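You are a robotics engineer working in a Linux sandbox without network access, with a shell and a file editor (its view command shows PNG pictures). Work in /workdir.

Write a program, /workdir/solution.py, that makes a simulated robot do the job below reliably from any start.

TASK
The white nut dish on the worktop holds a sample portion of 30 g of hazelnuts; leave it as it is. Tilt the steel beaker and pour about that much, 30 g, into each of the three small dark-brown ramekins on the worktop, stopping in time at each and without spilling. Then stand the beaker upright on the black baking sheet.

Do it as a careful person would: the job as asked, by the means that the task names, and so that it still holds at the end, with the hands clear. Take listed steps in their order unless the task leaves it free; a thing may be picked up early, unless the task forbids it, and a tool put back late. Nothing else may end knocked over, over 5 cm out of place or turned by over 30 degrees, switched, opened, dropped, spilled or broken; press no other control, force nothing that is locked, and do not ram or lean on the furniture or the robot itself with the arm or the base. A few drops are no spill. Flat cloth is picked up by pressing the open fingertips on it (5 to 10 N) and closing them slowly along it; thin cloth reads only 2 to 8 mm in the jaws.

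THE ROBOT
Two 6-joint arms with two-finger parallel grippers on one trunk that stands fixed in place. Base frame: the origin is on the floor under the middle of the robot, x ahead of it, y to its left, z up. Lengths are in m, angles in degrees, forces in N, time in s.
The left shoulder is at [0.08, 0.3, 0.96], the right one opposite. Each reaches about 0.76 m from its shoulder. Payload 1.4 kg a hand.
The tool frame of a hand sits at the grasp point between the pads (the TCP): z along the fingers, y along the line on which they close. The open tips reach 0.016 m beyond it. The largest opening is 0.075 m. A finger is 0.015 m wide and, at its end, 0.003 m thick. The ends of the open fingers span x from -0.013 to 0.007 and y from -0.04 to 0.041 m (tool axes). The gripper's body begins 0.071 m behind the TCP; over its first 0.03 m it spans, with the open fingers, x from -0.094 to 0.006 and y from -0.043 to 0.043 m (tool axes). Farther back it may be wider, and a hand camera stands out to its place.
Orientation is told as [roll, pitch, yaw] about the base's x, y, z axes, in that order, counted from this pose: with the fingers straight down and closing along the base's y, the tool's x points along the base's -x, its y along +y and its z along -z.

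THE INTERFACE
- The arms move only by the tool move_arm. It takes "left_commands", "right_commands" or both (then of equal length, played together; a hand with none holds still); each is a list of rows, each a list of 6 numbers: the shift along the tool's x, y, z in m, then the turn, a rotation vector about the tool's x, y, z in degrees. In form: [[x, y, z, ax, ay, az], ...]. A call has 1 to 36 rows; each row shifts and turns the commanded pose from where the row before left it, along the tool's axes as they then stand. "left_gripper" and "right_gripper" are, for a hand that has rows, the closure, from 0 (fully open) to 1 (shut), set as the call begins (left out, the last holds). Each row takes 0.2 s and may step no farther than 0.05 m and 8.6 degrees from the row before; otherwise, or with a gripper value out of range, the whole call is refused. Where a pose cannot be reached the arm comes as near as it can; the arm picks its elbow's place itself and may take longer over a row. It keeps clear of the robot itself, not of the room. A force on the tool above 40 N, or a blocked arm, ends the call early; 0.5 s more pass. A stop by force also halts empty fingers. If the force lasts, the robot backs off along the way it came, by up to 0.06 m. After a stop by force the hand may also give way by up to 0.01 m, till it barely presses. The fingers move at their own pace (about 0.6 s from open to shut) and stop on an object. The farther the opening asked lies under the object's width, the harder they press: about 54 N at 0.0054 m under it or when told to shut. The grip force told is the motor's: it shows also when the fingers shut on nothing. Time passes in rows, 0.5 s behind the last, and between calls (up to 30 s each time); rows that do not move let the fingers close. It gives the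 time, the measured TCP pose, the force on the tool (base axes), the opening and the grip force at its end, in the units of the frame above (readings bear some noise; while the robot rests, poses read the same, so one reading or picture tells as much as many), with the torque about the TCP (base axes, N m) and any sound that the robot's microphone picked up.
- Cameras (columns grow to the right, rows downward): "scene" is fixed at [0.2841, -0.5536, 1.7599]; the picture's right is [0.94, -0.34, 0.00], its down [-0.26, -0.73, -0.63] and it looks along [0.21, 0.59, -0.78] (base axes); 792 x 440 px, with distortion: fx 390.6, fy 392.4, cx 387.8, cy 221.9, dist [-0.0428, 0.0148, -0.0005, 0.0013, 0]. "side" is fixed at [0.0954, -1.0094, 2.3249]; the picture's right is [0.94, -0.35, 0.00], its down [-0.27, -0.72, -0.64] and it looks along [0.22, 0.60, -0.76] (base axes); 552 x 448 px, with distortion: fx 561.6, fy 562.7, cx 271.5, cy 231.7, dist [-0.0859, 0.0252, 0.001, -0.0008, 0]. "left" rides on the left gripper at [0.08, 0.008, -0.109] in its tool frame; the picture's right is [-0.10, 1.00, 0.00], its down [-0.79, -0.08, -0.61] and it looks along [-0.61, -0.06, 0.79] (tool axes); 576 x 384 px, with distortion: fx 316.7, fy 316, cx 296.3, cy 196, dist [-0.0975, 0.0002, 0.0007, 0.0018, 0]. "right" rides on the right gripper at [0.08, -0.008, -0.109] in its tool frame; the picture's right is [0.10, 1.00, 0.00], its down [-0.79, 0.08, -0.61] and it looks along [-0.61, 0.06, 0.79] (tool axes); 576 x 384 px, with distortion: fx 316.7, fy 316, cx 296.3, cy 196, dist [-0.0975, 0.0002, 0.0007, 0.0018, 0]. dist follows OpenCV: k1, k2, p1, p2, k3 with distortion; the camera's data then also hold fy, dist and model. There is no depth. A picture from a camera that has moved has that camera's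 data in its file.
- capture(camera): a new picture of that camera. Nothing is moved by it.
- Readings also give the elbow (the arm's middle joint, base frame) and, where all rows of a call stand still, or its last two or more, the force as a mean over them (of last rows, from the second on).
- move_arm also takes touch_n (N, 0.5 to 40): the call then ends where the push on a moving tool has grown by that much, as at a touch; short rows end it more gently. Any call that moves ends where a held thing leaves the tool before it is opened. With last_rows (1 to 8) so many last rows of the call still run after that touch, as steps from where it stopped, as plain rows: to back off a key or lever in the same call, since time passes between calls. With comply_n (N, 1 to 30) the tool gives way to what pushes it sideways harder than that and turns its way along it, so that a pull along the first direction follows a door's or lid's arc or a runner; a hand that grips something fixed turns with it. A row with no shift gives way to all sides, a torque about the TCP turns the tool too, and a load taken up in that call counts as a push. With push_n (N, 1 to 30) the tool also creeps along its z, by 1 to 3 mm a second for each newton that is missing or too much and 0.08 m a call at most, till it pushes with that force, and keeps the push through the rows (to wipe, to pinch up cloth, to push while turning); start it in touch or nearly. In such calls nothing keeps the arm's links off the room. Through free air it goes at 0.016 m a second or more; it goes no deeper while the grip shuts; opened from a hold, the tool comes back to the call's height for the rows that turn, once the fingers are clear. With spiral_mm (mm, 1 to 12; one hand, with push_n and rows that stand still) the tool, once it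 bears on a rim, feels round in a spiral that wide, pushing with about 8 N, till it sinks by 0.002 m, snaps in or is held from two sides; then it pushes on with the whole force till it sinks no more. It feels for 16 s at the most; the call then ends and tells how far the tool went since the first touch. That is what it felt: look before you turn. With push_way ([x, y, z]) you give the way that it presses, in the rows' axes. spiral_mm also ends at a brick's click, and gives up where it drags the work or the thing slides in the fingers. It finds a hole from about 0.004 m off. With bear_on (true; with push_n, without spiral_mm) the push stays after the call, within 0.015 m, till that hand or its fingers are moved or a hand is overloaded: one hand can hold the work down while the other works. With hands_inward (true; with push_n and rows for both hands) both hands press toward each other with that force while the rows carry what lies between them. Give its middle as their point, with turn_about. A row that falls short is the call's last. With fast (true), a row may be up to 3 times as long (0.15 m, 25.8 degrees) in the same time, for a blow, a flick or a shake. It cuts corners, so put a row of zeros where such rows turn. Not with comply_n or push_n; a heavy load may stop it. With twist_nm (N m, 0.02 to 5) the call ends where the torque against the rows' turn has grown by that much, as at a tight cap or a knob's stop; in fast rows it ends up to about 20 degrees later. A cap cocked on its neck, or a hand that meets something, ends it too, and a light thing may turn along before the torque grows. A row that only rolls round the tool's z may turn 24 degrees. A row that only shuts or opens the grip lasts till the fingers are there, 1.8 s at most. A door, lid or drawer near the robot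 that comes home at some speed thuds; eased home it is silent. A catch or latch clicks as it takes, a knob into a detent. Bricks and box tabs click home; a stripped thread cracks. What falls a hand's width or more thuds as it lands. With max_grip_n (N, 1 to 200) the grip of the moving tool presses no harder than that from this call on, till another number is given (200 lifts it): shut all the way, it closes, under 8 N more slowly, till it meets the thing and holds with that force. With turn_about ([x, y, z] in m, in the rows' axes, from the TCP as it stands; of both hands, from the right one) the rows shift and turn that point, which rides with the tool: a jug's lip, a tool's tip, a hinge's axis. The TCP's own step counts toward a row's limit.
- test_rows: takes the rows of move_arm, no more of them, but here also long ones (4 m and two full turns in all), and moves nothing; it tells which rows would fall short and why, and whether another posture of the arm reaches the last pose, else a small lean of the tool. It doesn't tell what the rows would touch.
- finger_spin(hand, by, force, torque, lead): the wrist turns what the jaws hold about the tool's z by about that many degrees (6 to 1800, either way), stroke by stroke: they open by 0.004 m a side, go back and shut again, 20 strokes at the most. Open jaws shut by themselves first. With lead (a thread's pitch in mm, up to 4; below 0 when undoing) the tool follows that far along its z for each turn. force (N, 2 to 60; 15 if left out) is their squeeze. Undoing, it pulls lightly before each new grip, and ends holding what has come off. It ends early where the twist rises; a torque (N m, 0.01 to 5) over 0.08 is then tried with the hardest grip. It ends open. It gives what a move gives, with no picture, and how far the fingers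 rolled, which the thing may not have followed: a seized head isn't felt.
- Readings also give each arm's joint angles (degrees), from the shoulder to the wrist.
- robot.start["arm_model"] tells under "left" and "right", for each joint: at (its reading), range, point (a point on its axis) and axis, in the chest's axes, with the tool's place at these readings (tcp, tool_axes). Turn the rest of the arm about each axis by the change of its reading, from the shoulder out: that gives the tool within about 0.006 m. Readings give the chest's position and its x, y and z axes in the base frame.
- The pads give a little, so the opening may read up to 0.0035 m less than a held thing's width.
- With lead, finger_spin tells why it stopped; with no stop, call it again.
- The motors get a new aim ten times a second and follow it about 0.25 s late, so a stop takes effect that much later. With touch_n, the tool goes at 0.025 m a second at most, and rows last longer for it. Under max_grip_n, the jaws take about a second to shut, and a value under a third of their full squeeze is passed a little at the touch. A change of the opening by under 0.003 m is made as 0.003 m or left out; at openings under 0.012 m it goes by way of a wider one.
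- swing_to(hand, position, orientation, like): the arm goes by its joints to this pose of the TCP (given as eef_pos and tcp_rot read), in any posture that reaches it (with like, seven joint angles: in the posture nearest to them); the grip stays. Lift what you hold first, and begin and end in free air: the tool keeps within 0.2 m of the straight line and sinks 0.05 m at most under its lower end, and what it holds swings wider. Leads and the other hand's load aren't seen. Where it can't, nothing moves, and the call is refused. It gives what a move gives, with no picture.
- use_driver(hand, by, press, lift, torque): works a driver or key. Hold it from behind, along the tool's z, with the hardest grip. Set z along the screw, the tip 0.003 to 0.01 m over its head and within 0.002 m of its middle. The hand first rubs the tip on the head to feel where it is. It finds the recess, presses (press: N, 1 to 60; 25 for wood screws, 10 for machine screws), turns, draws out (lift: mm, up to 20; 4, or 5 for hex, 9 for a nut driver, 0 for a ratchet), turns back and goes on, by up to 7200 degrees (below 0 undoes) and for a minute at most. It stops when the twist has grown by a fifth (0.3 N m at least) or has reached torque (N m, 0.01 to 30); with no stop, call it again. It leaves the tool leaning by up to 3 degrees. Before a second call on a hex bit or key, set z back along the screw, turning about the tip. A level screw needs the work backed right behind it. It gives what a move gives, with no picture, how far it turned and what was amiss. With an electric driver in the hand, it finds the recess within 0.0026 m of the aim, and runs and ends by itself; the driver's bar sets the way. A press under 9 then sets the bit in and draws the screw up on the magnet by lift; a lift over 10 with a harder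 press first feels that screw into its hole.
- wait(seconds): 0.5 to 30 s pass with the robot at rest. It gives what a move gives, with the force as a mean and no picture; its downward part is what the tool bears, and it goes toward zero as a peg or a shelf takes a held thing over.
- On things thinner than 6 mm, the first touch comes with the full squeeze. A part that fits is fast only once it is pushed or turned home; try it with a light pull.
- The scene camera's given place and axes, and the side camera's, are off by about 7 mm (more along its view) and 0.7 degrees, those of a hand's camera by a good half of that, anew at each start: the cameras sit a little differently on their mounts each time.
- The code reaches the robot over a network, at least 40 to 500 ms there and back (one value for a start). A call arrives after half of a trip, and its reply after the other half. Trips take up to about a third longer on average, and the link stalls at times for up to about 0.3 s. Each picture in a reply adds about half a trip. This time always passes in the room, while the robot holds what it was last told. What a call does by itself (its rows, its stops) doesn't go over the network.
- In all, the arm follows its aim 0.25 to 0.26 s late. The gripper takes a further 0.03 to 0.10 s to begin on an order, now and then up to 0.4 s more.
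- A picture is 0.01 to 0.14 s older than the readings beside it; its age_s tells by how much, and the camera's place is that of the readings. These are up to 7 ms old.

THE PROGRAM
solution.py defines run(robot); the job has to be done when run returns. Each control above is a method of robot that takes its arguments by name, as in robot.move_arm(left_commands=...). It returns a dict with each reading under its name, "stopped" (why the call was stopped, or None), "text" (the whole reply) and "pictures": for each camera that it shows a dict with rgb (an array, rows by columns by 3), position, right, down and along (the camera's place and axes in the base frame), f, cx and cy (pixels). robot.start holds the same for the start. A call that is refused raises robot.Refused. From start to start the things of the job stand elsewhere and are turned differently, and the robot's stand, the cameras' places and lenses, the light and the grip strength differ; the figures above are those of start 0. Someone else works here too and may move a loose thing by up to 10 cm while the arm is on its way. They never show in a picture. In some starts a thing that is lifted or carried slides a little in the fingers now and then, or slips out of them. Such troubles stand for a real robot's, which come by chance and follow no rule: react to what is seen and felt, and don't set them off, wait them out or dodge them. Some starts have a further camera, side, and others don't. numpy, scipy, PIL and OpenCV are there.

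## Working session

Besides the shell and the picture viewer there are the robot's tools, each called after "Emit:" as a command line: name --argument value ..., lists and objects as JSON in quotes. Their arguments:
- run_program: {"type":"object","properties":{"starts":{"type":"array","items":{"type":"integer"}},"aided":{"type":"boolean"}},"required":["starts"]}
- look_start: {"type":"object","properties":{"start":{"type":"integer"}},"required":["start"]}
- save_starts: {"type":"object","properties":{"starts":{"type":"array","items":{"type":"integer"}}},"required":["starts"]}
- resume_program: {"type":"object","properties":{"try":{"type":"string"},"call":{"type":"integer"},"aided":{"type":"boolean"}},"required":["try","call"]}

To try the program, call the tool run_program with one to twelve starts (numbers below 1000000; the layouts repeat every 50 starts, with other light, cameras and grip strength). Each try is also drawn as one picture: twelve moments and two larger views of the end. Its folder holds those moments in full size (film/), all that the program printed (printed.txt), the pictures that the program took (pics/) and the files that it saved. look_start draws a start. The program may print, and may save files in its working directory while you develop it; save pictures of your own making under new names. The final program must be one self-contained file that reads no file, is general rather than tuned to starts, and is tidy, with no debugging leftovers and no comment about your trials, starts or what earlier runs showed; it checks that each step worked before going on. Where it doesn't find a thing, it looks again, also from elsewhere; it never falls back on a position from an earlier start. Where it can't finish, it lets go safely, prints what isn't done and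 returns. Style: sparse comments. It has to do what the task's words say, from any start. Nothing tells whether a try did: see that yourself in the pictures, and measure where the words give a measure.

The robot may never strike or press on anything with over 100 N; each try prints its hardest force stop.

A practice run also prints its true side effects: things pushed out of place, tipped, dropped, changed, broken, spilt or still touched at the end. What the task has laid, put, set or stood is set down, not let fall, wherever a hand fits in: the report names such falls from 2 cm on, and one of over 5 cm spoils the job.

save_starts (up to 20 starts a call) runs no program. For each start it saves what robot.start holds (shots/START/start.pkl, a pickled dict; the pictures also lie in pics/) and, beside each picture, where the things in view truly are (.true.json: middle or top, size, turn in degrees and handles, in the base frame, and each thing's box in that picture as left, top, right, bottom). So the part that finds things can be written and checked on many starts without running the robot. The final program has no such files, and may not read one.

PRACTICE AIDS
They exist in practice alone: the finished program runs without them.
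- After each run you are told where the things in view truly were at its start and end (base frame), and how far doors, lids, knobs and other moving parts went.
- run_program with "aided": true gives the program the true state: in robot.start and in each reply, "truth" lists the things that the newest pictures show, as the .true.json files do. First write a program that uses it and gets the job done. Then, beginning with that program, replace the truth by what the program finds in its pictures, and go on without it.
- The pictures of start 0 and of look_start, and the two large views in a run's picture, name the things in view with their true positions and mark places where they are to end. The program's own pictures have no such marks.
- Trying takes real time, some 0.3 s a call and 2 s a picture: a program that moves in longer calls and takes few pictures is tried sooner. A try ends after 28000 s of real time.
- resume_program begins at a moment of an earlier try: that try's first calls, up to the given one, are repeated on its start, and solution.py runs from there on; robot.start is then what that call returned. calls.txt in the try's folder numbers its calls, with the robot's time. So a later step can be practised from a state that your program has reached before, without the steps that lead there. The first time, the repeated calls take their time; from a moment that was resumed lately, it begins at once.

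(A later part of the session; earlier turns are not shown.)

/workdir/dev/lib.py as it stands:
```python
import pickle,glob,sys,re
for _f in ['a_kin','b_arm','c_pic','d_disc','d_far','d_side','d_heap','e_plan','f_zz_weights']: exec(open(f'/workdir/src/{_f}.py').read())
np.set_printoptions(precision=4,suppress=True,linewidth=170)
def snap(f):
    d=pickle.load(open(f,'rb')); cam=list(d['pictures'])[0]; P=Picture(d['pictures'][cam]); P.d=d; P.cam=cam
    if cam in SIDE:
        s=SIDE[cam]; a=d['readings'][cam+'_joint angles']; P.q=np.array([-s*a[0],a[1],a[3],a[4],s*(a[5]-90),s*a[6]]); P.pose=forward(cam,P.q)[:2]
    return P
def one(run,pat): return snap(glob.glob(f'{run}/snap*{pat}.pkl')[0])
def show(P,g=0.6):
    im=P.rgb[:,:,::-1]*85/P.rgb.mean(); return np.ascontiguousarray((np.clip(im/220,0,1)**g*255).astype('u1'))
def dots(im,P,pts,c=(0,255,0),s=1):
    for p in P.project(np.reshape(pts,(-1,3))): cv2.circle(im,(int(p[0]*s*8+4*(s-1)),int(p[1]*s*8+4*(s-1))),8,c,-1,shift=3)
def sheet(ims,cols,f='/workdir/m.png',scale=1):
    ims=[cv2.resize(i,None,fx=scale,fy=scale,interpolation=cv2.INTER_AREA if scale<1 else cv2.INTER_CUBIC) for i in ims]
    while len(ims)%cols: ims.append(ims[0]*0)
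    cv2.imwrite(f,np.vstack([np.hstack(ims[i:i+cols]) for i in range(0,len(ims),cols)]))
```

```bash
cd /workdir && cat src/f_job.py
```

```text
FIRST_TILT, LAST_TILT = 83.0, 122.0
OVERVIEWS = (('right', 0.52, -0.2), ('left', 0.48, 0.2), ('right', 0.45, -0.36), ('left', 0.64, 0.16), ('right', 0.66, -0.3))


class Job:
    """Keeps the places of the things as the fixed cameras have them; shift leads to the working hand's places."""

    def __init__(self, robot):
        self.robot = robot
        self.left, self.right = self.hands = Hand(robot, 'left'), Hand(robot, 'right')
        self.ramekins = self.beaker = self.sheet = None
        self.shift, self.confirmed = np.zeros(2), False
        self.grams, self.too_far, self.hand_overs, self.on_sheet = np.zeros(3), set(), 0, False
        self.tilt, self.pourer, self.pouring_grip, self.least_overhang = FIRST_TILT, None, None, 0.007

    @property
    def holder(self):
        return next((hand for hand in self.hands if hand.grip), None)

    @property
    def unfilled(self):
        return [k for k in range(3) if self.grams[k] < ENOUGH]

    @property
    def obstacles(self):
        return self.ramekins + self.shift, Sheet(self.sheet.middle + self.shift, self.sheet.yaw)

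    def look_around(self, beaker_within=np.inf):
        pictures = [Picture(self.robot.capture(camera=name)['pictures'][name])
                    for name in ('scene', 'side') if name in self.robot.start['pictures']]
        views = list(OVERVIEWS)
        while True:
            ramekins, beaker, sheet = survey(pictures)
            self.sheet = sheet or self.sheet
            if beaker is not None and (self.beaker is None or not self.holder and distance(beaker, self.beaker) < beaker_within):
                self.beaker = beaker
            if self.ramekins is None and len(ramekins) >= 3:
                self.ramekins = np.array(ramekins[:3])
            elif self.ramekins is not None and ramekins:
                moves = np.minimum(distance(self.ramekins[:, None], np.array(ramekins)), 0.125)
                for old, new in zip(*linear_sum_assignment(moves)):
                    if moves[old, new] < 0.125:
                        self.ramekins[old] = ramekins[new]
            if self.ramekins is not None and self.beaker is not None and self.sheet:
                return
            if not views:
                raise Hopeless('the beaker, the three ramekins and the sheet were not all found')
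            name, x, y = views.pop(0)
            hand = getattr(self, name)
            pictures.append(hand.look_down(np.array([x, y, TOP]), 0.44))
            hand.park()

    def sighted(self, seen, known):
        if distance(seen, known + self.shift) > (0.09 if self.confirmed else 0.04):
            raise Trouble('something has been moved')
        self.shift, self.confirmed = seen[:2] - known, False

    def rim_of(self, hand, k):
        return at_height(self.ramekins[k] + self.shift, TOP + RAMEKIN_HEIGHT + hand.rise)

    def reaches(self, hand, k):
        return hand is self.left or (k not in self.too_far and can_fill(hand.hand, self.rim_of(hand, k)))

    @property
    def wanted(self):
        return self.right if all(self.reaches(self.right, k) for k in self.unfilled) else self.left

    def put(self, hand, spot, heading, **options):
        self.beaker = spot[:2] - self.shift
        mouth = hand.put(spot, heading, **options)
        self.beaker = mouth[:2] - self.shift
        return mouth

    def stand_back(self, hand):
        hand.park()
        self.look_around(beaker_within=0.06)

    def take(self):
        """Picks the beaker up with the hand that needs it, or with the other where that one gets at it better.

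        A beaker that is too far off for a firm grip is drawn nearer instead."""
        def awkwardness(hand):
            grip, _, room = choose_grip(hand.hand, at_height(self.beaker + self.shift, TOP + BEAKER_HEIGHT), *self.obstacles)
            return (max(grip.stretch, 0.3) + 30 * max(AMPLE_ROOM - room, 0) + 0.15 * hand.misses
                    - (0.07 + 0.35 * self.hand_overs) * (hand is self.wanted))

        hand = min(self.hands, key=awkwardness)
        mouth = hand.see_beaker(self.beaker + self.shift)
        self.sighted(mouth, self.beaker)
        grip, heading, _ = choose_grip(hand.hand, mouth, *self.obstacles, min(DEEP_STRETCH + 0.1 * hand.misses, 0))
        hand.misses += 1
        mouth = hand.grasp(mouth, heading, grip)
        hand.misses = 0
        if hand.grip.stretch > FIRM_STRETCH:
            spot = nearer_spot(mouth, heading, *self.obstacles)
            hand.draw(mouth, spot, heading)
            self.beaker = spot[:2] - self.shift
            return self.stand_back(hand)
        hand.lift(mouth, heading)
        if not hand.holds_well():
            self.put(hand, mouth, heading, hover=0.03)
            self.stand_back(hand)

    def hand_over(self, hand, taker):
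        height = TOP + BEAKER_HEIGHT + hand.rise
        place = relay_spot(hand.hand, hand.grip, taker.hand, height, *self.obstacles)
        if place is None:
            spot = at_height(self.beaker + self.shift, height)
            place = spot, approach(hand.hand, hand.grip, spot, *self.obstacles)[0]
        self.hand_overs += 1
        self.least_overhang -= 0.002 * (hand is taker)
        self.put(hand, *place)
        self.stand_back(hand)

    def fit_to_pour(self, hand, slack=1.0):
        return hand.holds_well(slack) and hand.grip.overhang > self.least_overhang - 0.007 * (hand.grip is self.pouring_grip)

    def fill(self, hand, k):
        """Shakes nuts in, a few at a time, till there is a portion or the grip needs renewing."""
        rim = hand.see_ramekin(self.rim_of(hand, k))
        self.sighted(rim.place, self.ramekins[k])
        if hand is self.right and not can_fill(hand.hand, rim.place):
            self.too_far.add(k)
            return
        self.grams[k] = max(self.grams[k] - 1, hand.portion(rim))
        self.tilt = max(self.tilt - (1 if hand.grip is self.pouring_grip else 5 if hand is self.pourer else 8), FIRST_TILT)
        self.pourer, self.pouring_grip, self.hand_overs, chosen_at = hand, hand.grip, 0, -np.inf
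        while self.grams[k] < ENOUGH and self.fit_to_pour(hand):
            if self.tilt > chosen_at + 10:
                (stance, room), chosen_at = pouring_stance(hand.hand, hand.grip, rim.place, self.tilt), self.tilt
            if self.tilt > LAST_TILT or room < -6:
                raise Hopeless('no more nuts come out of the beaker')
            hand.shake(rim.place, stance, self.tilt)
            rim = hand.see_ramekin(rim.place, arrived=True)
            self.sighted(rim.place, self.ramekins[k])
            before = self.grams[k]
            self.grams[k] = max(before - 1, hand.portion(rim))
            if self.grams[k] - before < 2:
                self.tilt += 2 if before < 8 else 1.5 if before < 16 else 1
        hand.tip_back()

    def finish(self, hand):
        sheet = hand.see_sheet(self.sheet.middle + self.shift)
        if sheet is None:
            raise Trouble('the baking sheet is not where it was seen')
        self.sheet = Sheet(sheet.middle - self.shift, sheet.yaw)
        place = sheet_spot(hand.hand, hand.grip, sheet, TOP + BEAKER_HEIGHT + hand.rise, self.obstacles[0])
        if place is None:
            raise Trouble('the baking sheet is out of reach')
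        mouth = self.put(hand, *place)
        self.on_sheet = (hand.see_sheet(sheet.middle) or sheet).gap(mouth) < -BEAKER_FOOT
        hand.park()

    def step(self):
        hand = self.holder
        if hand is None:
            return self.take()
        near = [k for k in self.unfilled if self.reaches(hand, k)]
        if near and self.fit_to_pour(hand, 0.6 if hand.grip is self.pouring_grip else 1):
            self.fill(hand, max(near, key=lambda k: (self.grams[k], distance(self.ramekins[k], arm_base(hand.hand)))))
        elif not self.unfilled and hand is self.right:
            self.finish(hand)
        else:
            self.hand_over(hand, self.wanted)

    def recover(self):
        for hand in self.hands:
            if not hand.parked:
                hand.recover()
        self.look_around()
        self.confirmed = True

    def do(self):
        for hand in self.hands:
            hand.go(PARKED + 15 * hand.aside)
            hand.parked = True
        self.look_around()
        action, progress, idle = self.step, 0.0, 0
        while not self.on_sheet:
            try:
                action()
                action = self.step
            except Trouble as trouble:
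                print(f'Looking again: {trouble}.')
                action = self.recover
            progress, idle = (self.grams.sum(), 0) if self.grams.sum() > progress + 4 else (progress, idle + 1)
            if idle > 30:
                raise Hopeless('the job makes no headway')

    def give_up(self):
        """Stands the beaker on the sheet, or else anywhere free, and takes the hands away."""
        for action in (lambda hand: hand.parked or hand.recover(),
                       lambda hand: hand.grip and hand is self.right and self.finish(hand),
                       lambda hand: hand.grip and self.hand_over(hand, hand), Hand.park):
            for hand in self.hands:
                try:
                    action(hand)
                except (Trouble, self.robot.Refused) as trouble:
                    print(f'While letting go: {trouble}.')


def run(robot):
    job = Job(robot)
    try:
        job.do()
    except (Trouble, Hopeless, robot.Refused) as trouble:
        print(f'Giving up: {trouble}.')
        job.give_up()
    print('Estimated portions:', ', '.join(f'{grams:.0f} g' for grams in job.grams))
    if job.unfilled:
        print(f'Not done: {len(job.unfilled)} of the ramekins lack their portion.')
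    if not job.on_sheet:
        print('Not done: the beaker is not known to stand on the baking sheet.')
```

```bash
cd /workdir && cat src/e_plan.py src/d_heap.py; head -c 600 src/f_zz_weights.py; cat dev/hook.py dev/w1.py
```

```text
# Planning.

STANDOFF = 0.065
DEEP_STRETCH, FIRM_STRETCH, RIM_STRETCH, MOST_STRETCH = -0.3, 0.35, 0.7, 1.5
DEEP_GRIP = 0.053
ENOUGH_ROOM, AMPLE_ROOM = 0.006, 0.015
LIP_ABOVE_RIM, LIP_BEFORE_MIDDLE, LIP_BEYOND_MIDDLE = 0.030, 0.010, 0.004
LOOKING_TILT, ABOVE_RAMEKIN = 75.0, 0.24
BESIDE_HAND, UNDER_LIP = (0.6, -0.22), (0.63, -0.02)  # where a hand camera is to see a thing, in focal lengths


class Grip:
    """Where the beaker's mouth and axis lie in the tool frame.

    With more stretch the hand is higher, from 0 on also flatter, and reaches farther."""

    def __init__(self, stretch):
        self.stretch, self.pitch = stretch, 20 - 22 * max(stretch, 0)
        self.first_depth = np.interp(stretch, (DEEP_STRETCH, 0, FIRM_STRETCH, RIM_STRETCH), (DEEP_GRIP, 0.041, 0.031, 0.013))
        self.opening, self.misfits = 2 * BEAKER_MOUTH, 0
        axes = hand_axes(0, self.pitch)
        self.axis = axes.T @ UP
        self.mouth = axes.T @ [0.01 * np.clip(stretch, 0.5, 1), 0, self.first_depth]

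    @property
    def depth(self):
        return self.mouth @ self.axis

    @property
    def swing(self):
        return np.degrees(np.arcsin(-self.axis[2])) - self.pitch

    @property
    def overhang(self):
        """How far the lip stands out over the slanted edge of the lower finger, which would catch nuts."""
        x, _, z = self.mouth + 0.015 * np.cross([0, 1, 0], -self.axis)
        return 0.63 * z - x - 0.018

    def upright(self, mouth, heading):
        """The tool's pose with the beaker upright, as far as the camera stays clear of the worktop."""
        least_swing = (self.depth - min(self.first_depth + 0.0095, DEEP_GRIP)) / 0.0019
        axes = hand_axes(heading, min(self.pitch + max(self.swing, least_swing), 34))
        return mouth - BEAKER_HEIGHT * UP - axes @ (self.mouth - BEAKER_HEIGHT * self.axis), axes

    def axes_for(self, hand, heading, pitch, tilt):
        g, p = np.radians([self.pitch, pitch])
        roll = np.arccos((np.cos(np.radians(tilt)) - np.sin(g) * np.sin(p)) / (np.cos(g) * np.cos(p)))
        return hand_axes(heading, pitch, -SIDE[hand] * np.degrees(roll))


def standing_posture(hand, grip, mouth, heading, up=0.0, back=0.0):
    position, axes = grip.upright(mouth, heading)
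    return inverse(hand, position - back * axes[:, 2] + (up + back * max(axes[2, 2], 0)) * UP, axes)


def looking_postures(hand, grip, target, pitches, away, spot=BESIDE_HAND):
    """Postures within reach that roll the hand so that its camera looks down past the fingers; and the last one tried."""
    eye, camera = camera_mount(hand)
    sight = eye + away * unit(np.array([-SIDE[hand] * spot[0], spot[1], 1]) @ camera)
    heading, postures = bearing(hand, target), []
    for pitch in pitches:
        axes = grip.axes_for(hand, heading, pitch, LOOKING_TILT) if grip else hand_axes(heading, pitch, -SIDE[hand] * 90)
        postures.append(inverse(hand, target - axes @ sight, axes))
    return [q for q in postures if joint_room(q) > 0], postures[-1]


def looking_posture(hand, grip, target, away, spot=BESIDE_HAND):
    reached, flattest = looking_postures(hand, grip, target, range(28, 2, -2), away, spot)
    return reached[0] if reached else flattest


def ramekin_viewpoint(hand, grip, rim):
    """A look into the ramekin with the beaker's lip above it, where a late nut would still fall in."""
    return looking_posture(hand, grip, rim, ABOVE_RAMEKIN, UNDER_LIP)


def beaker_viewpoint(hand, mouth):
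    """The steepest look at the beaker that is within reach; a flatter one is taken from farther off."""
    for pitch, away in ((16, 0.22), (12, 0.26), (8, 0.32), (4, 0.36)):
        reached, posture = looking_postures(hand, None, mouth, [pitch], away)
        if reached:
            break
    return posture


def pouring_posture(hand, grip, rim, stance, tilt, ahead=0.0):
    slant, pitch = stance
    axes = grip.axes_for(hand, bearing(hand, rim) + SIDE[hand] * slant, pitch, tilt)
    axis = axes @ grip.axis
    way = unit(axis * [1, 1, 0])
    lip = rim + LIP_ABOVE_RIM * UP + (ahead - LIP_BEFORE_MIDDLE) * way + LIP_BEYOND_MIDDLE * SIDE[hand] * np.cross(UP, way)
    return inverse(hand, lip + BEAKER_MOUTH * unit(UP - axis[2] * axis) - axes @ grip.mouth, axes)


def pouring_stance(hand, grip, rim, tilt):
    """The hand's slant and pitch, as steep as the joints allow around this tilt; and the room left to them."""
    def room(stance):
        return joint_room([pouring_posture(hand, grip, rim, stance, tilt + more, ahead)
                           for more, ahead in ((-20, -0.012), (8, -0.012), (8, 0.01))])

    best = max(itertools.product(range(-5, 51, 5), range(2, 24, 3)),
               key=lambda stance: min(room(stance), 3) - 0.02 * abs(stance[0] - 15) + 0.2 * stance[1])
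    return best, room(best)


def can_fill(hand, rim):
    grip = Grip(DEEP_STRETCH)
    seen, _ = looking_postures(hand, grip, rim, [18], ABOVE_RAMEKIN, UNDER_LIP)
    return bool(seen) and pouring_stance(hand, grip, rim, 96)[1] > 0


def approach(hand, grip, mouth, ramekins, sheet=None):
    """The heading on which the camera, which hangs low behind the fingers, has most room; and that room.

    The room is negative where the camera would touch something or the hand would fall short."""
    def room(heading):
        position, axes = grip.upright(mouth, heading)
        way = position - np.outer([0, 0.04, 0.08], axes[:, 2])
        low = way + axes @ [0.084, 0, -0.117] - (0.018 + mouth[2] - BEAKER_HEIGHT) * UP
        beside = distance(low[:, None], ramekins).min(1) - RAMEKIN_RADIUS
        rooms = [np.maximum(0.6 * (beside - 0.02), low[:, 2] - RAMEKIN_HEIGHT)]
        if sheet:
            rooms.append(np.maximum(0.6 * (sheet.gap(low) - 0.02), low[:, 2] - SHEET_HEIGHT))
        short = max(shortfall(hand, point, axes) for point in (way[0] + 0.01 * UP, way[-1]))
        return 2 * min(np.min(rooms), 0) - short if short else min(np.min(rooms), 0.025)

    straight = bearing(hand, mouth)
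    best = max(straight + np.arange(-40, 41, 8), key=lambda heading: room(heading) - 1e-4 * abs(heading - straight))
    return best, room(best)


def choose_grip(hand, mouth, ramekins, sheet, least=DEEP_STRETCH):
    """The deepest grip that reaches the beaker, its heading and its room."""
    options = []
    for stretch in np.arange(least, MOST_STRETCH, 0.05):
        options.append((Grip(stretch), *approach(hand, Grip(stretch), mouth, ramekins, sheet)))
        if options[-1][2] > ENOUGH_ROOM:
            break
    return max(options, key=lambda option: option[2] - 0.002 * option[0].stretch)


def reaching_grip(hand, mouth, heading, stretch, most=MOST_STRETCH):
    """The grip of this stretch, or of as much more as it takes to reach the beaker."""
    while stretch < most and 0 < shortfall(hand, *Grip(stretch).upright(mouth, heading)) < 1:
        stretch += 0.05
    return Grip(min(stretch, most))


def free_room(spots, ramekins, sheet):
    """The room around the foot of a beaker that stands at these places."""
    beside = distance(spots[:, None], ramekins).min(1) - RAMEKIN_RADIUS - 0.004
    return np.minimum(beside, sheet.gap(spots)) - BEAKER_FOOT


def nearer_spot(mouth, heading, ramekins, sheet):
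    """A place nearer to the hand that the beaker can be drawn to just above the worktop."""
    def way(aside):
        return mouth - np.outer([0.03, 0.05, 0.075], turn(2, heading + aside)[:, 0])

    return way(max(range(-45, 46, 15), key=lambda a: min(free_room(way(a), ramekins, sheet).min(), 0.03) - 1e-4 * abs(a)))[-1]


def relay_spot(giver, grip, taker, height, ramekins, sheet):
    """A free place between the ramekins and the sheet where one hand can stand the beaker and one can take it."""
    nearest = min(ramekins[:, 0].min(), sheet.middle[0])
    spots = grid(np.arange(nearest, 0.72, 0.015), np.arange(-0.3, 0.2, 0.015), height).reshape(-1, 3)
    own = free_room(spots, ramekins, sheet)
    reach = np.maximum(distance(spots, arm_base(giver)), distance(spots, arm_base(taker)))
    between = (spots[:, 1] < ramekins[:, 1].min() + 0.02) & (spots[:, 1] > sheet.middle[1] - 0.1)
    worth = np.where(between & (own > 0.015), 0.5 * np.minimum(own, 0.05) - 0.25 * np.maximum(reach - 0.66, 0), -1)
    best, most = None, -0.015
    for k in np.argsort(-worth):
        if worth[k] <= most:
            break
        heading, room = approach(giver, grip, spots[k], ramekins, sheet)
        room = min(worth[k], room, approach(taker, Grip(DEEP_STRETCH), spots[k], ramekins, sheet)[1])
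        if room > most:
            best, most = (spots[k], heading), room
    return best


def sheet_spot(hand, grip, sheet, height, ramekins):
    """The place nearest the sheet's middle at which the hand can stand the beaker, and its heading."""
    inward = unit(arm_base(hand)[:2] - sheet.middle)
    for nearer in np.arange(0, 0.07, 0.01):
        spot = at_height(sheet.middle + nearer * inward, height)
        heading, room = approach(hand, grip, spot, ramekins, sheet)
        if room > 0 and sheet.gap(spot) < -0.05:
            return spot, heading
    return None


def bowl_view(rim):
    """The ramekin as seen straight on, in units of the worktop's colour."""
    ray = unit(rim.place - rim.picture.eye)
    right = unit(np.cross(ray, UP))
    u, v = np.meshgrid(np.linspace(-1, 1, 177), np.linspace(-1, 1, 177))
    angles = np.arctan2(-v, u) + np.arctan2(right[1], right[0])
    radii = np.hypot(u, v) * (rim.shape[0] + rim.shape[3] * np.cos(2 * angles) + rim.shape[4] * np.sin(2 * angles))
    points = rim.middle + radii[..., None] * np.stack([np.cos(angles), np.sin(angles), 0 * u], -1)
    return rim.picture.sample(points) / worktop_colour(rim.picture, rim.place)


def grams_in(rim):
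    """The grams of nuts in a ramekin, as a small convolutional network counts them."""
    def cells(count):
        return np.meshgrid(*[(np.arange(count) + 0.5) * 2 / count - 1] * 2)

    view = cv2.resize(np.nan_to_num(bowl_view(rim), nan=0.1).astype(np.float32), (64, 64), interpolation=cv2.INTER_AREA)
    x = np.log((view + 0.03) / 0.15) @ [[0.4, 1, 0], [0.4, -1, 0.7], [0.2, 0, -0.7]] * (np.hypot(*cells(64)) < 0.94)[..., None]
    elevation = np.degrees(np.arcsin(unit(rim.picture.eye - rim.place)[2]))
    weights = np.frombuffer(base64.b85decode(''.join(NET_WEIGHTS.split())), np.int8) / 127
    for number, (size, stride, gap, outputs, scale) in enumerate(NET_LAYERS):
        if number == 3:
            x = np.dstack([x, *cells(16), np.full((16, 16), elevation / 10 - 5)])
        reach = gap * (size - 1) + 1
        x = np.pad(x, [((reach - stride) // 2,) * 2] * 2 + [(0, 0)])
        patches = np.lib.stride_tricks.sliding_window_view(x, (reach, reach), (0, 1))[::stride, ::stride, :, ::gap, ::gap]
        kernel, bias, weights = np.split(weights, [patches[0, 0].size * outputs, (patches[0, 0].size + 1) * outputs])
        y = scale * (patches.reshape(*patches.shape[:2], -1) @ kernel.reshape(-1, outputs) + bias)
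        x = np.maximum(y, 0.1 * y)
    return max(float(y.sum()), 0.0)


# The nut counter: kernel size, stride, dilation, outputs and weight scale of each layer, then the weights as bytes.

NET_LAYERS = (
    (4, 2, 1, 16, 0.6386),
    (3, 1, 1, 16, 0.3767),
    (4, 2, 1, 24, 0.6457),
    (3, 1, 1, 24, 0.5075),
    (3, 1, 2, 24, 1.012),
    (3, 1, 3, 16, 0.3813),
    (1, 1, 1, 1, 0.03121),
)
NET_WEIGHTS = """
8T?8S?D%6B0sZ{if$q}ke?A`9>G`i5G!)t6y~#e_2?NB=B_`SeAmQ)~rUTdq^xU%@<Q@bT%Jdx65%{eCMfCzi!ORT_1Pah9@%Q%sa}N~qH2I}SFYfm!5b;L|
+-|qYMl7%j2?Ns<Jt8`R-|7|Y_y}M2_|N_8KOmr6$iCa$*y%U*?+XkgD%a&iC<WjJvLCkfS0xO8T0Rd7?|<v~1?u4FQvBosJ>qYp#5Wrx2}*zJmiOna@DmOZ
zQHH!O0x<G=n3rs

import time, pickle
np.set_printoptions(precision=4, suppress=True, linewidth=170)
show = print
def log(*a):
    with open('log.txt', 'a') as f: show(*a, file=f)
def print(*a):
    log(*a)
    if str(a[0]).startswith(('Giving', 'Not done', 'scatter')): show(*a)
class Spy:
    """dev wrapper: logs calls and saves pictures"""
    def __init__(s, robot):
        s._r = robot; s.start = robot.start; s.Refused = robot.Refused; s.n = 0; s.last = robot.start; s.tag = ''; s.truth = robot.start.get('truth'); s.t0 = time.time(); s.calls = 0; s.extra = None
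    def __getattr__(s, k):
        f = getattr(s._r, k)
        def g(**a):
            t = time.time(); r = f(**a); s.calls += 1
            if r.get('truth'): s.truth = r['truth']
            if k == 'capture':
                s.n += 1
                pickle.dump(dict(r, readings={k: v for k, v in s.last.items() if k not in ('pictures', 'text', 'arm_model', 'truth')}, extra=s.extra, call=s.calls, grip=s.__dict__.get('grip')), open('snap_%03d_%s_%s.pkl' % (s.n, a['camera'], s.tag), 'wb'))
            elif 'clock' in r:
                s.last = r
                odd = [l[:110] for l in r['text'].split('\n') if l and not l.startswith(('left joints allow', 'right joints allow', 'left_', 'right_', 'chest', 'clock', 'truth', 'stops so far'))]
                if (odd and s.calls > 2 and not s.tag.startswith(('grab', 'count'))) or r['stopped']: print('   !!', s.calls, (r['stopped'] or ' / '.join(odd))[:120])
            return r
        return g
def things(robot, name):
    return [t for t in robot.truth if t['name'] == name]
def note(robot, arm, tag):
    print('%-10s call %d t %.0f real %.0f' % (tag, robot.calls, robot.last['clock'], time.time() - robot.t0), 'dq', (arm.measured - arm.q).round(1), 'miss', (1000 * arm.miss()).round(1), 'load %.3f open %.4f' % (arm.load, arm.opening))


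real_run = run
BEFORE = AFTER = None
MAXCALLS = 420
def run(robot):
    spy = Spy(robot); state = {}; short = []
    def wrap(cls, name, before=None, after=None):
        f = getattr(cls, name)
        def g(self, *a, **k):
            if before: before(self, *a, **k)
            r = f(self, *a, **k)
            if after: after(self, r, *a, **k)
            return r
        setattr(cls, name, g)
    def tag(t, extra=None): spy.tag, spy.extra = t, extra
    def mm(v): return str((1000 * np.asarray(v)).round().astype(int).tolist()).replace(' ', '')
    def at(): return 'c%d' % spy.calls
    def gr(h): return 'o%.1f d%.0f sw%.0f oh%.0f' % (1000 * h.opening, 1000 * h.grip.depth, h.grip.swing, 1000 * h.grip.overhang) if h.grip else 'none'
    def cap(j):
        if spy.calls > MAXCALLS: raise Hopeless('dev cap')
    def ramekin_tag(h, p, arrived=False): tag('%d_%s' % (state['k'], 't%s' % state['tilt'] if arrived else 'first'), p)
    def filled(j, r, h, k): log('fill', k, h.hand[0], at(), ' '.join(state['seq']), gr(h), state.get('stance')); short.append('%d:%.0f' % (k, j.grams[k]))
    wrap(Job, '__init__', after=lambda j, r, *a: state.update(job=j, k=9, seq=[]))
    wrap(Job, 'step', cap)
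    wrap(Job, 'look_around', lambda j, **k: tag('far'), lambda j, r, **k: log('far', at(), mm(j.ramekins), mm(j.beaker), mm(j.sheet.middle)))
    wrap(Hand, 'see_beaker', lambda h, p: tag('beaker', np.r_[p[:2], TOP + BEAKER_HEIGHT + h.rise]))
    wrap(Hand, 'see_standing', lambda h, m, *a, **k: tag('standing', m))
    wrap(Hand, 'see_sheet', lambda h, p: tag('sheet', np.r_[p[:2], TOP + h.rise]))
    wrap(Hand, 'see_held', lambda h: setattr(spy, 'grip', (h.grip.mouth.copy(), h.grip.axis.copy())))
    wrap(Hand, 'grasp', after=lambda h, r, m, hd, g: (log('grasp', h.hand, at(), mm(m), mm(r - m), 'stretch %.2f rise %.3f' % (h.grip.stretch, h.rise), gr(h), 'ahead %.0f' % (1000 * np.linalg.norm(np.cross(h.grip.mouth, h.grip.axis)))), short.append(h.hand[0].upper())))
    wrap(Hand, 'lift', lambda h, *a: tag('lift'), lambda h, r, *a: log('lift', at(), 'load %.2f' % h.load, gr(h)))
    wrap(Hand, 'put', lambda h, m, hd, **k: (tag('put'), state.update(g=gr(h))), lambda h, r, m, hd, **k: log('put', h.hand, at(), mm(m), mm(r - m), state['g']))
    wrap(Hand, 'see_ramekin', ramekin_tag)
    wrap(Hand, 'shake', lambda h, rim, st, tilt, *a, **k: state.update(tilt='%g' % tilt, stance=st))
    wrap(Hand, 'portion', after=lambda h, r, rim: state['seq'].append('%s:%.0f' % (state.get('tilt', ''), r) if state.get('tilt') != state.get('shown') else '%.0f' % r) or state.update(shown=state.get('tilt')))
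    wrap(Job, 'fill', lambda j, h, k: state.update(k=k, seq=[], tilt=''), filled)
    if BEFORE: BEFORE(spy)
    real_run(spy)
    show(' '.join(short), at(), 't%.0f' % spy.last['clock'], 'real %.0f' % (time.time() - spy.t0))
    if AFTER: AFTER(spy, state['job'])
```

```bash
cd /workdir && ls runs | tail -25; ls runs/030_start3; cat dev/seq2.py dev/sq.py dev/loose.py; cat runs/030_start3/log.txt | head -80
```

```text
026_start36
027_start1
027_start26
027_start30
027_start33
027_start36
028_start26
029_start1
029_start10
029_start22
029_start26
029_start30
029_start33
029_start36
029_start9
030_start1
030_start10
030_start13
030_start14
030_start3
030_start4
030_start6
030_start7
030_start72
030_start76
calls.txt
film
film.png
log.txt
pics
printed.txt
snap_001_scene_far.pkl
snap_002_side_far.pkl
snap_003_right_beaker.pkl
snap_004_right_standing.pkl
snap_005_right_lift.pkl
snap_006_right_0_first.pkl
snap_007_right_0_first.pkl
snap_008_right_0_t83.pkl
snap_009_right_0_t85.pkl
snap_010_right_0_t87.pkl
snap_011_right_0_t87.pkl
snap_012_right_0_t89.pkl
snap_013_right_0_t91.pkl
snap_014_right_0_t91.pkl
snap_015_right_0_t92.5.pkl
snap_016_right_0_t92.5.pkl
snap_017_right_0_t92.5.pkl
snap_018_right_0_t92.5.pkl
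snap_019_right_2_first.pkl
snap_020_right_2_t91.5.pkl
snap_021_right_2_t93.5.pkl
snap_022_right_2_t95.5.pkl
snap_023_right_2_t95.5.pkl
snap_024_right_2_t95.5.pkl
snap_025_right_2_t97.pkl
snap_026_right_2_t97.pkl
snap_027_right_2_t97.pkl
snap_028_right_2_t97.pkl
snap_029_right_put.pkl
snap_030_right_standing.pkl
snap_031_scene_far.pkl
snap_032_side_far.pkl
snap_033_right_beaker.pkl
snap_034_right_standing.pkl
snap_035_right_lift.pkl
snap_036_right_1_first.pkl
snap_037_right_1_first.pkl
snap_038_right_1_t92.pkl
snap_039_right_1_t94.pkl
snap_040_right_1_t94.pkl
snap_041_right_1_t94.pkl
snap_042_right_1_t94.pkl
snap_043_right_1_t94.pkl
snap_044_right_1_t95.pkl
snap_045_right_1_t95.pkl
snap_046_right_1_t95.pkl
snap_047_right_1_t95.pkl
snap_048_right_1_t95.pkl
snap_049_right_1_t95.pkl
snap_050_right_1_t96.pkl
snap_051_right_1_t96.pkl
snap_052_right_1_t96.pkl
snap_053_right_sheet.pkl
snap_054_right_put.pkl
snap_055_right_standing.pkl
snap_056_right_sheet.pkl
solution.py
exec(open('/workdir/dev/lib.py').read())
ims=[]; N=int(sys.argv[1])
for a in sys.argv[2:]:
    run,k=a.split(':'); fs=[f for f in sorted(glob.glob(f'/workdir/runs/{run}/snap*')) if re.search(r'_(left|right)_%s_t'%k,f)]
    u={}
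    for f in fs: u[snap(f).d['call']]=f
    cs=sorted(u); fs=[u[c] for i,c in enumerate(cs) if i==0 or c-cs[i-1]>1][-N:]; row=[]
    for f in fs:
        P=snap(f); i=show(P,.5); i=i[:,::-1] if P.cam=='left' else i; i=np.ascontiguousarray(i[20:350,300:576]); cv2.putText(i,f.split('_')[-1][:-4],(3,16),0,.6,(0,0,255),2); row.append(i)
    if row: ims+=row+[row[0]*0]*(N-len(row))
sheet(ims,N,scale=1280/276/N)
exec(open('/workdir/dev/lib.py').read())
# run lo hi cols : full hand pictures with the believed beaker outline
run,lo,hi,cols=sys.argv[1],*map(int,sys.argv[2:5]); ims=[]; last=None
for f in sorted(glob.glob(f'/workdir/runs/{run}/snap*')):
    n=int(f.split('snap_')[1][:3])
    if not lo<=n<=hi: continue
    P=snap(f)
    if P.cam not in SIDE or (last is not None and P.d['call']==last+1): last=P.d['call']; continue
    last=P.d['call']; i=show(P,.5); g=P.d.get('grip'); p,A=P.pose
    if g is not None:
        for pts in outline(P.eye,p+A@g[0],A@g[1]): dots(i,P,pts[::4])
    cv2.putText(i,f.split('snap_')[-1][:-4]+' o%.1f'%(1000*P.d['readings'][P.cam+'_opening']),(3,20),0,.7,(0,0,255),2); ims.append(i)
sheet(ims,cols,scale=min(1,1500/576/cols))
exec(open('/workdir/dev/lib.py').read())
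import os
ims=[]
for run in [r for p in sys.argv[1:] for r in sorted(glob.glob('/workdir/runs/'+p))]:
    last={}
    for f in sorted(glob.glob(run+'/snap*')):
        m=re.search(r'_(left|right)_(\d)_t',f)
        if m: last[m[2]]=f
    for k,f in sorted(last.items()):
        P=snap(f); e=P.d.get('extra'); 
        if e is None: continue
        p,A=P.pose; fw=unit(A[:,2]*[1,1,0]); u,v=np.meshgrid(np.linspace(-.085,.085,104),np.linspace(.075,-.095,104))
        im=P.sample(np.array(e)-.02*UP+v[...,None]*fw+u[...,None]*np.cross(fw,UP)); im=np.nan_to_num(im/worktop_colour(P,e))[:,:,::-1]
        im=np.ascontiguousarray((np.clip(im/1.3,0,1)**.6*255).astype('u1')); g=P.d.get('grip'); t=''
        if g is not None:
            m,a=g; uu=np.array([-a[2],0,a[0]]); q=m+.015*uu; t='%.0f'%(1000*(-.018+.63*q[2]-q[0]))
        cv2.putText(im,run[-11:].split('/')[-1].replace('_start',':')+P.cam[0],(1,9),0,.33,(0,0,255),1); cv2.putText(im,t,(80,100),0,.4,(0,255,0),1); ims.append(im)
sheet(ims,12)
far c4 [[522,209],[472,-21],[618,32]] [584,-153] [570,-350]
grasp right c15 [593,-145,1037] [-9,-8,5] stretch -0.30 rise -0.003 o66.1 d54 sw0 oh12 ahead 5
lift c17 load 0.24 o66.1 d56 sw-2 oh15
fill 0 r c43 :0 83:0 85:1 87:4 6 89:6 91:9 10 92.5:14 17 27 o60.6 d63 sw3 oh20 (15, 23)
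fill 2 r c62 :0 91.5:0 93.5:0 95.5:4 15 16 97:23 29 o60.0 d67 sw5 oh23 (15, 23)
put right c71 [492,-150,1042] [7,0,2] o60.0 d67 sw5 oh23
far c74 [[522,209],[471,-18],[618,32]] [499,-155] [570,-350]
grasp right c86 [507,-145,1037] [-7,-7,5] stretch -0.30 rise -0.002 o61.5 d55 sw0 oh13 ahead 6
lift c88 load 0.22 o61.5 d52 sw-1 oh11
fill 1 r c117 :0 92:0 94:8 11 15 21 21 95:25 26 96:27 o60.0 d68 sw1 oh24 (15, 23)
put right c128 [580,-345,1043] [6,-4,5] o60.0 d62 sw2 oh19
Estimated portions: 27 g, 27 g, 29 g
```

```bash
cd /workdir && cat dev/lib.py; python dev/sq.py 030_start3 7 20 4; for r in runs/030_start*; do echo $r; grep -h "^fill" $r/log.txt; done; for r in runs/029_start*; do echo $r; grep -h "^fill" $r/log.txt; done
```

```text
import pickle,glob,sys,re
for _f in ['a_kin','b_arm','c_pic','d_disc','d_far','d_side','d_heap','e_plan','f_zz_weights']: exec(open(f'/workdir/src/{_f}.py').read())
np.set_printoptions(precision=4,suppress=True,linewidth=170)
def snap(f):
    d=pickle.load(open(f,'rb')); cam=list(d['pictures'])[0]; P=Picture(d['pictures'][cam]); P.d=d; P.cam=cam
    if cam in SIDE:
        s=SIDE[cam]; a=d['readings'][cam+'_joint angles']; P.q=np.array([-s*a[0],a[1],a[3],a[4],s*(a[5]-90),s*a[6]]); P.pose=forward(cam,P.q)[:2]
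    return P
def one(run,pat): return snap(glob.glob(f'{run}/snap*{pat}.pkl')[0])
def show(P,g=0.6):
    im=P.rgb[:,:,::-1]*85/P.rgb.mean(); return np.ascontiguousarray((np.clip(im/220,0,1)**g*255).astype('u1'))
def dots(im,P,pts,c=(0,255,0),s=1):
    for p in P.project(np.reshape(pts,(-1,3))): cv2.circle(im,(int(p[0]*s*8+4*(s-1)),int(p[1]*s*8+4*(s-1))),8,c,-1,shift=3)
def sheet(ims,cols,f='/workdir/m.png',scale=1):
    ims=[cv2.resize(i,None,fx=scale,fy=scale,interpolation=cv2.INTER_AREA if scale<1 else cv2.INTER_CUBIC) for i in ims]
    while len(ims)%cols: ims.append(ims[0]*0)
    cv2.imwrite(f,np.vstack([np.hstack(ims[i:i+cols]) for i in range(0,len(ims),cols)]))
runs/030_start1
fill 0 r c64 :0 83:0 85:0 87:0 89:0 91:0 93:0 95:1 97:1 99:7 8 101:7 103:19 25 o57.8 d84 sw15 oh22 (15, 23)
fill 0 l c98 :21 95:50 o62.0 d57 sw-6 oh20 (15, 23)
fill 2 l c109 :1 94:8 13 19 38 o62.0 d57 sw-6 oh20 (15, 23)
fill 1 l c130 :1 93:4 7 9 12 13 94.5:14 96:16 97.5:29 o61.4 d62 sw-3 oh22 (15, 23)
runs/030_start10
fill 2 r c37 :0 83:1 85:7 8 87:17 18 88:29 o63.7 d59 sw-2 oh14 (15, 23)
fill 1 r c51 :0 87:11 10 88.5:11 90:19 30 o63.4 d60 sw-3 oh17 (15, 23)
fill 0 r c64 :0 89:5 6 91:14 19 32 o63.4 d59 sw-1 oh14 (15, 23)
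runs/030_start13
fill 2 l c192 :0 83:0 85:0 87:1 89:1 91:3 93:5 95:11 24 43 o65.3 d54 sw-4 oh16 (15, 23)
fill 1 l c208 :0 94:7 14 22 24 95:29 o65.3 d55 sw-9 oh19 (15, 23)
fill 0 l c255 :0 90:0 92:0 94:4 7 8 96:15 14 97.5:14 99:24 37 o65.1 d55 sw-4 oh17 (15, 23)
runs/030_start14
fill 2 r c130 :0 83:1 85:1 87:4 3 89:5 91:10 11 92.5:13 17 18 93.5:26 31 o66.2 d45 sw1 oh3 (15, 23)
fill 0 r c152 :0 92.5:0 94.5:0 96.5:5 13 18 22 24 97.5:27 o66.2 d44 sw3 oh2 (15, 23)
fill 1 r c168 :0 96.5:1 98.5:1 100.5:3 102.5:9 20 30 o65.8 d45 sw5 oh-0 (15, 23)
runs/030_start3
fill 0 r c43 :0 83:0 85:1 87:4 6 89:6 91:9 10 92.5:14 17 27 o60.6 d63 sw3 oh20 (15, 23)
fill 2 r c62 :0 91.5:0 93.5:0 95.5:4 15 16 97:23 29 o60.0 d67 sw5 oh23 (15, 23)
fill 1 r c117 :0 92:0 94:8 11 15 21 21 95:25 26 96:27 o60.0 d68 sw1 oh24 (15, 23)
runs/030_start4
fill 2 r c43 :0 83:3 3 85:3 87:10 12 88.5:16 20 39 o65.7 d61 sw-5 oh20 (15, 23)
fill 0 r c67 :0 87.5:3 9 10 89:14 16 90.5:20 25 27 o65.7 d61 sw-5 oh21 (15, 23)
fill 1 r c89 :0 89.5:0 91.5:5 16 21 21 92.5:21 93.5:22 94.5:26 35 o65.7 d60 sw-5 oh20 (15, 23)
runs/030_start6
fill 2 r c42 :0 83:0 85:0 87:0 89:3 11 15 25 27 90:29 o62.7 d56 sw-4 oh23 (15, 20)
fill 1 r c71 :0 89:0 91:3 8 11 18 16 92:23 22 93:25 28 o62.5 d55 sw-4 oh23 (15, 23)
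fill 0 r c96 :0 92:1 94:1 96:8 12 18 18 97:21 26 28 o62.5 d54 sw1 oh19 (15, 23)
runs/030_start7
fill 2 r c93 :0 83:0 85:0 87:0 89:0 91:0 93:0 95:2 8 12 15 15 96.5:15 98:20 21 99:24 25 100:23 101:24 102:25 103:29 o61.6 d63 sw6 oh17 (15, 23)
fill 0 r c116 :0 102:0 104:6 9 14 14 105.5:19 25 27 o61.2 d67 sw12 oh13 (25, 23)
fill 1 r c159 :0 101.5:10 17 25 28 o62.4 d52 sw1 oh5 (20, 23)
runs/030_start72
fill 0 r c33 :0 83:1 85:7 8 87:16 27 o63.2 d54 sw-5 oh20 (15, 23)
fill 2 l c110 :0 83:0 85:0 87:0 89:0 91:0 93:0 95:2 3 97:10 18 25 27 o60.3 d60 sw1 oh24 (15, 23)
fill 1 l c155 :0 92:0 94:1 96:9 18 22 24 97:32 o62.4 d53 sw0 oh11 (15, 23)
runs/030_start76
fill 0 r c43 :0 83:0 85:0 87:3 3 89:3 91:7 15 25 26 92:39 o66.4 d56 sw-3 oh18 (15, 23)
fill 1 r c62 :0 91:0 93:0 95:7 12 13 96.5:26 41 o66.4 d54 sw-0 oh14 (15, 23)
fill 2 l c113 :0 88.5:0 90.5:0 92.5:0 94.5:0 96.5:2 98.5:6 16 18 99.5:25 32 o62.9 d48 sw-1 oh4 (15, 23)
runs/029_start1
fill 2 r c45 :0 83:0 85:0 87:0 89:2 91:2 93:2 95:6 7 97:12 19 25 31 o65.8 d41 sw0 oh-8 (15, 23)
fill 0 r c62 :0 96:4 4 98:11 10 99.5:19 23 31 o62.5 d52 sw5 oh4 (15, 23)
fill 1 l c106 :1 91.5:1 93.5:2 95.5:6 12 20 26 35 o59.4 d80 sw-5 oh49 (15, 23)
runs/029_start10
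runs/029_start22
fill 2 r c39 :1 83:4 8 11 11 84.5:13 86:12 87.5:12 89:16 27 o60.5 d66 sw-0 oh31 (15, 8)
fill 0 r c49 :0 88:5 6 90:10 11 o59.1 d78 sw2 oh47 (15, 23)
fill 0 l c118 :12 83.5:11 85:12 86.5:12 88:12 89.5:12 91:11 92.5:12 94:12 95.5:12 97:11 98.5:12 100:12 101.5:14 14 103:16 104.5:21 22 105.5:27 34 o61.3 d65 sw16 oh16 (30, 23)
fill 1 l c153 :0 100.5:0 102.5:0 104.5:2 o59.9 d77 sw14 oh14 (20, 23)
fill 1 l c191 :2 101.5:12 26 28 o61.8 d59 sw2 oh15 (20, 23)
runs/029_start26
fill 0 r c44 :0 83:0 85:0 87:0 89:1 91:4 7 10 17 18 92:28 o62.2 d52 sw-2 oh13 (15, 23)
fill 2 r c63 :0 91:3 7 8 93:17 23 24 94:30 o61.5 d56 sw-4 oh20 (15, 23)
fill 1 l c123 :1 86:1 88:1 90:0 92:1 94:1 96:1 98:1 100:1 102:1 104:10 19 24 23 105:29 o63.6 d55 sw15 oh4 (15, 23)
runs/029_start30
fill 2 r c50 :0 83:0 85:0 87:0 89:6 17 17 90:18 91:20 24 24 92:23 93:25 29 o67.5 d48 sw-3 oh4 (15, 14)
fill 0 r c68 :0 92:5 16 16 93:17 94.5:18 95.5:24 30 o67.5 d47 sw-2 oh3 (15, 23)
fill 1 r c90 :0 94.5:2 96.5:9 11 16 23 23 97.5:24 98.5:29 o67.5 d46 sw1 oh1 (15, 23)
runs/029_start33
fill 2 r c48 :0 83:0 85:3 3 87:5 5 89:9 9 90.5:13 17 22 25 25 91.5:34 o62.1 d49 sw-5 oh8 (15, 23)
fill 1 r c69 :0 90.5:5 9 13 14 92:19 25 25 93:31 o62.1 d46 sw-5 oh5 (15, 23)
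fill 0 r c89 :1 92:9 13 13 93.5:18 19 94.5:23 22 95.5:30 o62.1 d49 sw-6 oh8 (15, 23)
runs/029_start36
fill 2 l c61 :0 83:0 85:1 87:2 89:3 91:7 16 28 o67.2 d56 sw-5 oh18 (15, 23)
fill 1 l c75 :0 90:13 13 91.5:18 23 28 o67.2 d53 sw-3 oh12 (15, 23)
fill 0 l c94 :1 90.5:0 92.5:8 13 14 94:18 25 29 o67.2 d52 sw-2 oh11 (15, 23)
runs/029_start9
fill 0 r c71 :0 83:0 85:0 87:0 89:2 91:12 19 23 24 92:25 93:27 o61.2 d63 sw-0 oh19 (15, 23)
fill 2 r c73  o61.6 d61 sw0 oh18 (15, 23)
fill 1 r c96 :0 92:5 5 94:11 19 23 24 95:25 96:28 o60.8 d68 sw7 oh19 (15, 23)
fill 2 l c163 :1 88:0 90:0 92:1 94:6 6 96:6 98:10 10 99.5:15 16 101:16 102:19 23 27 29 o59.8 d77 sw17 oh3 (15, 23)
```

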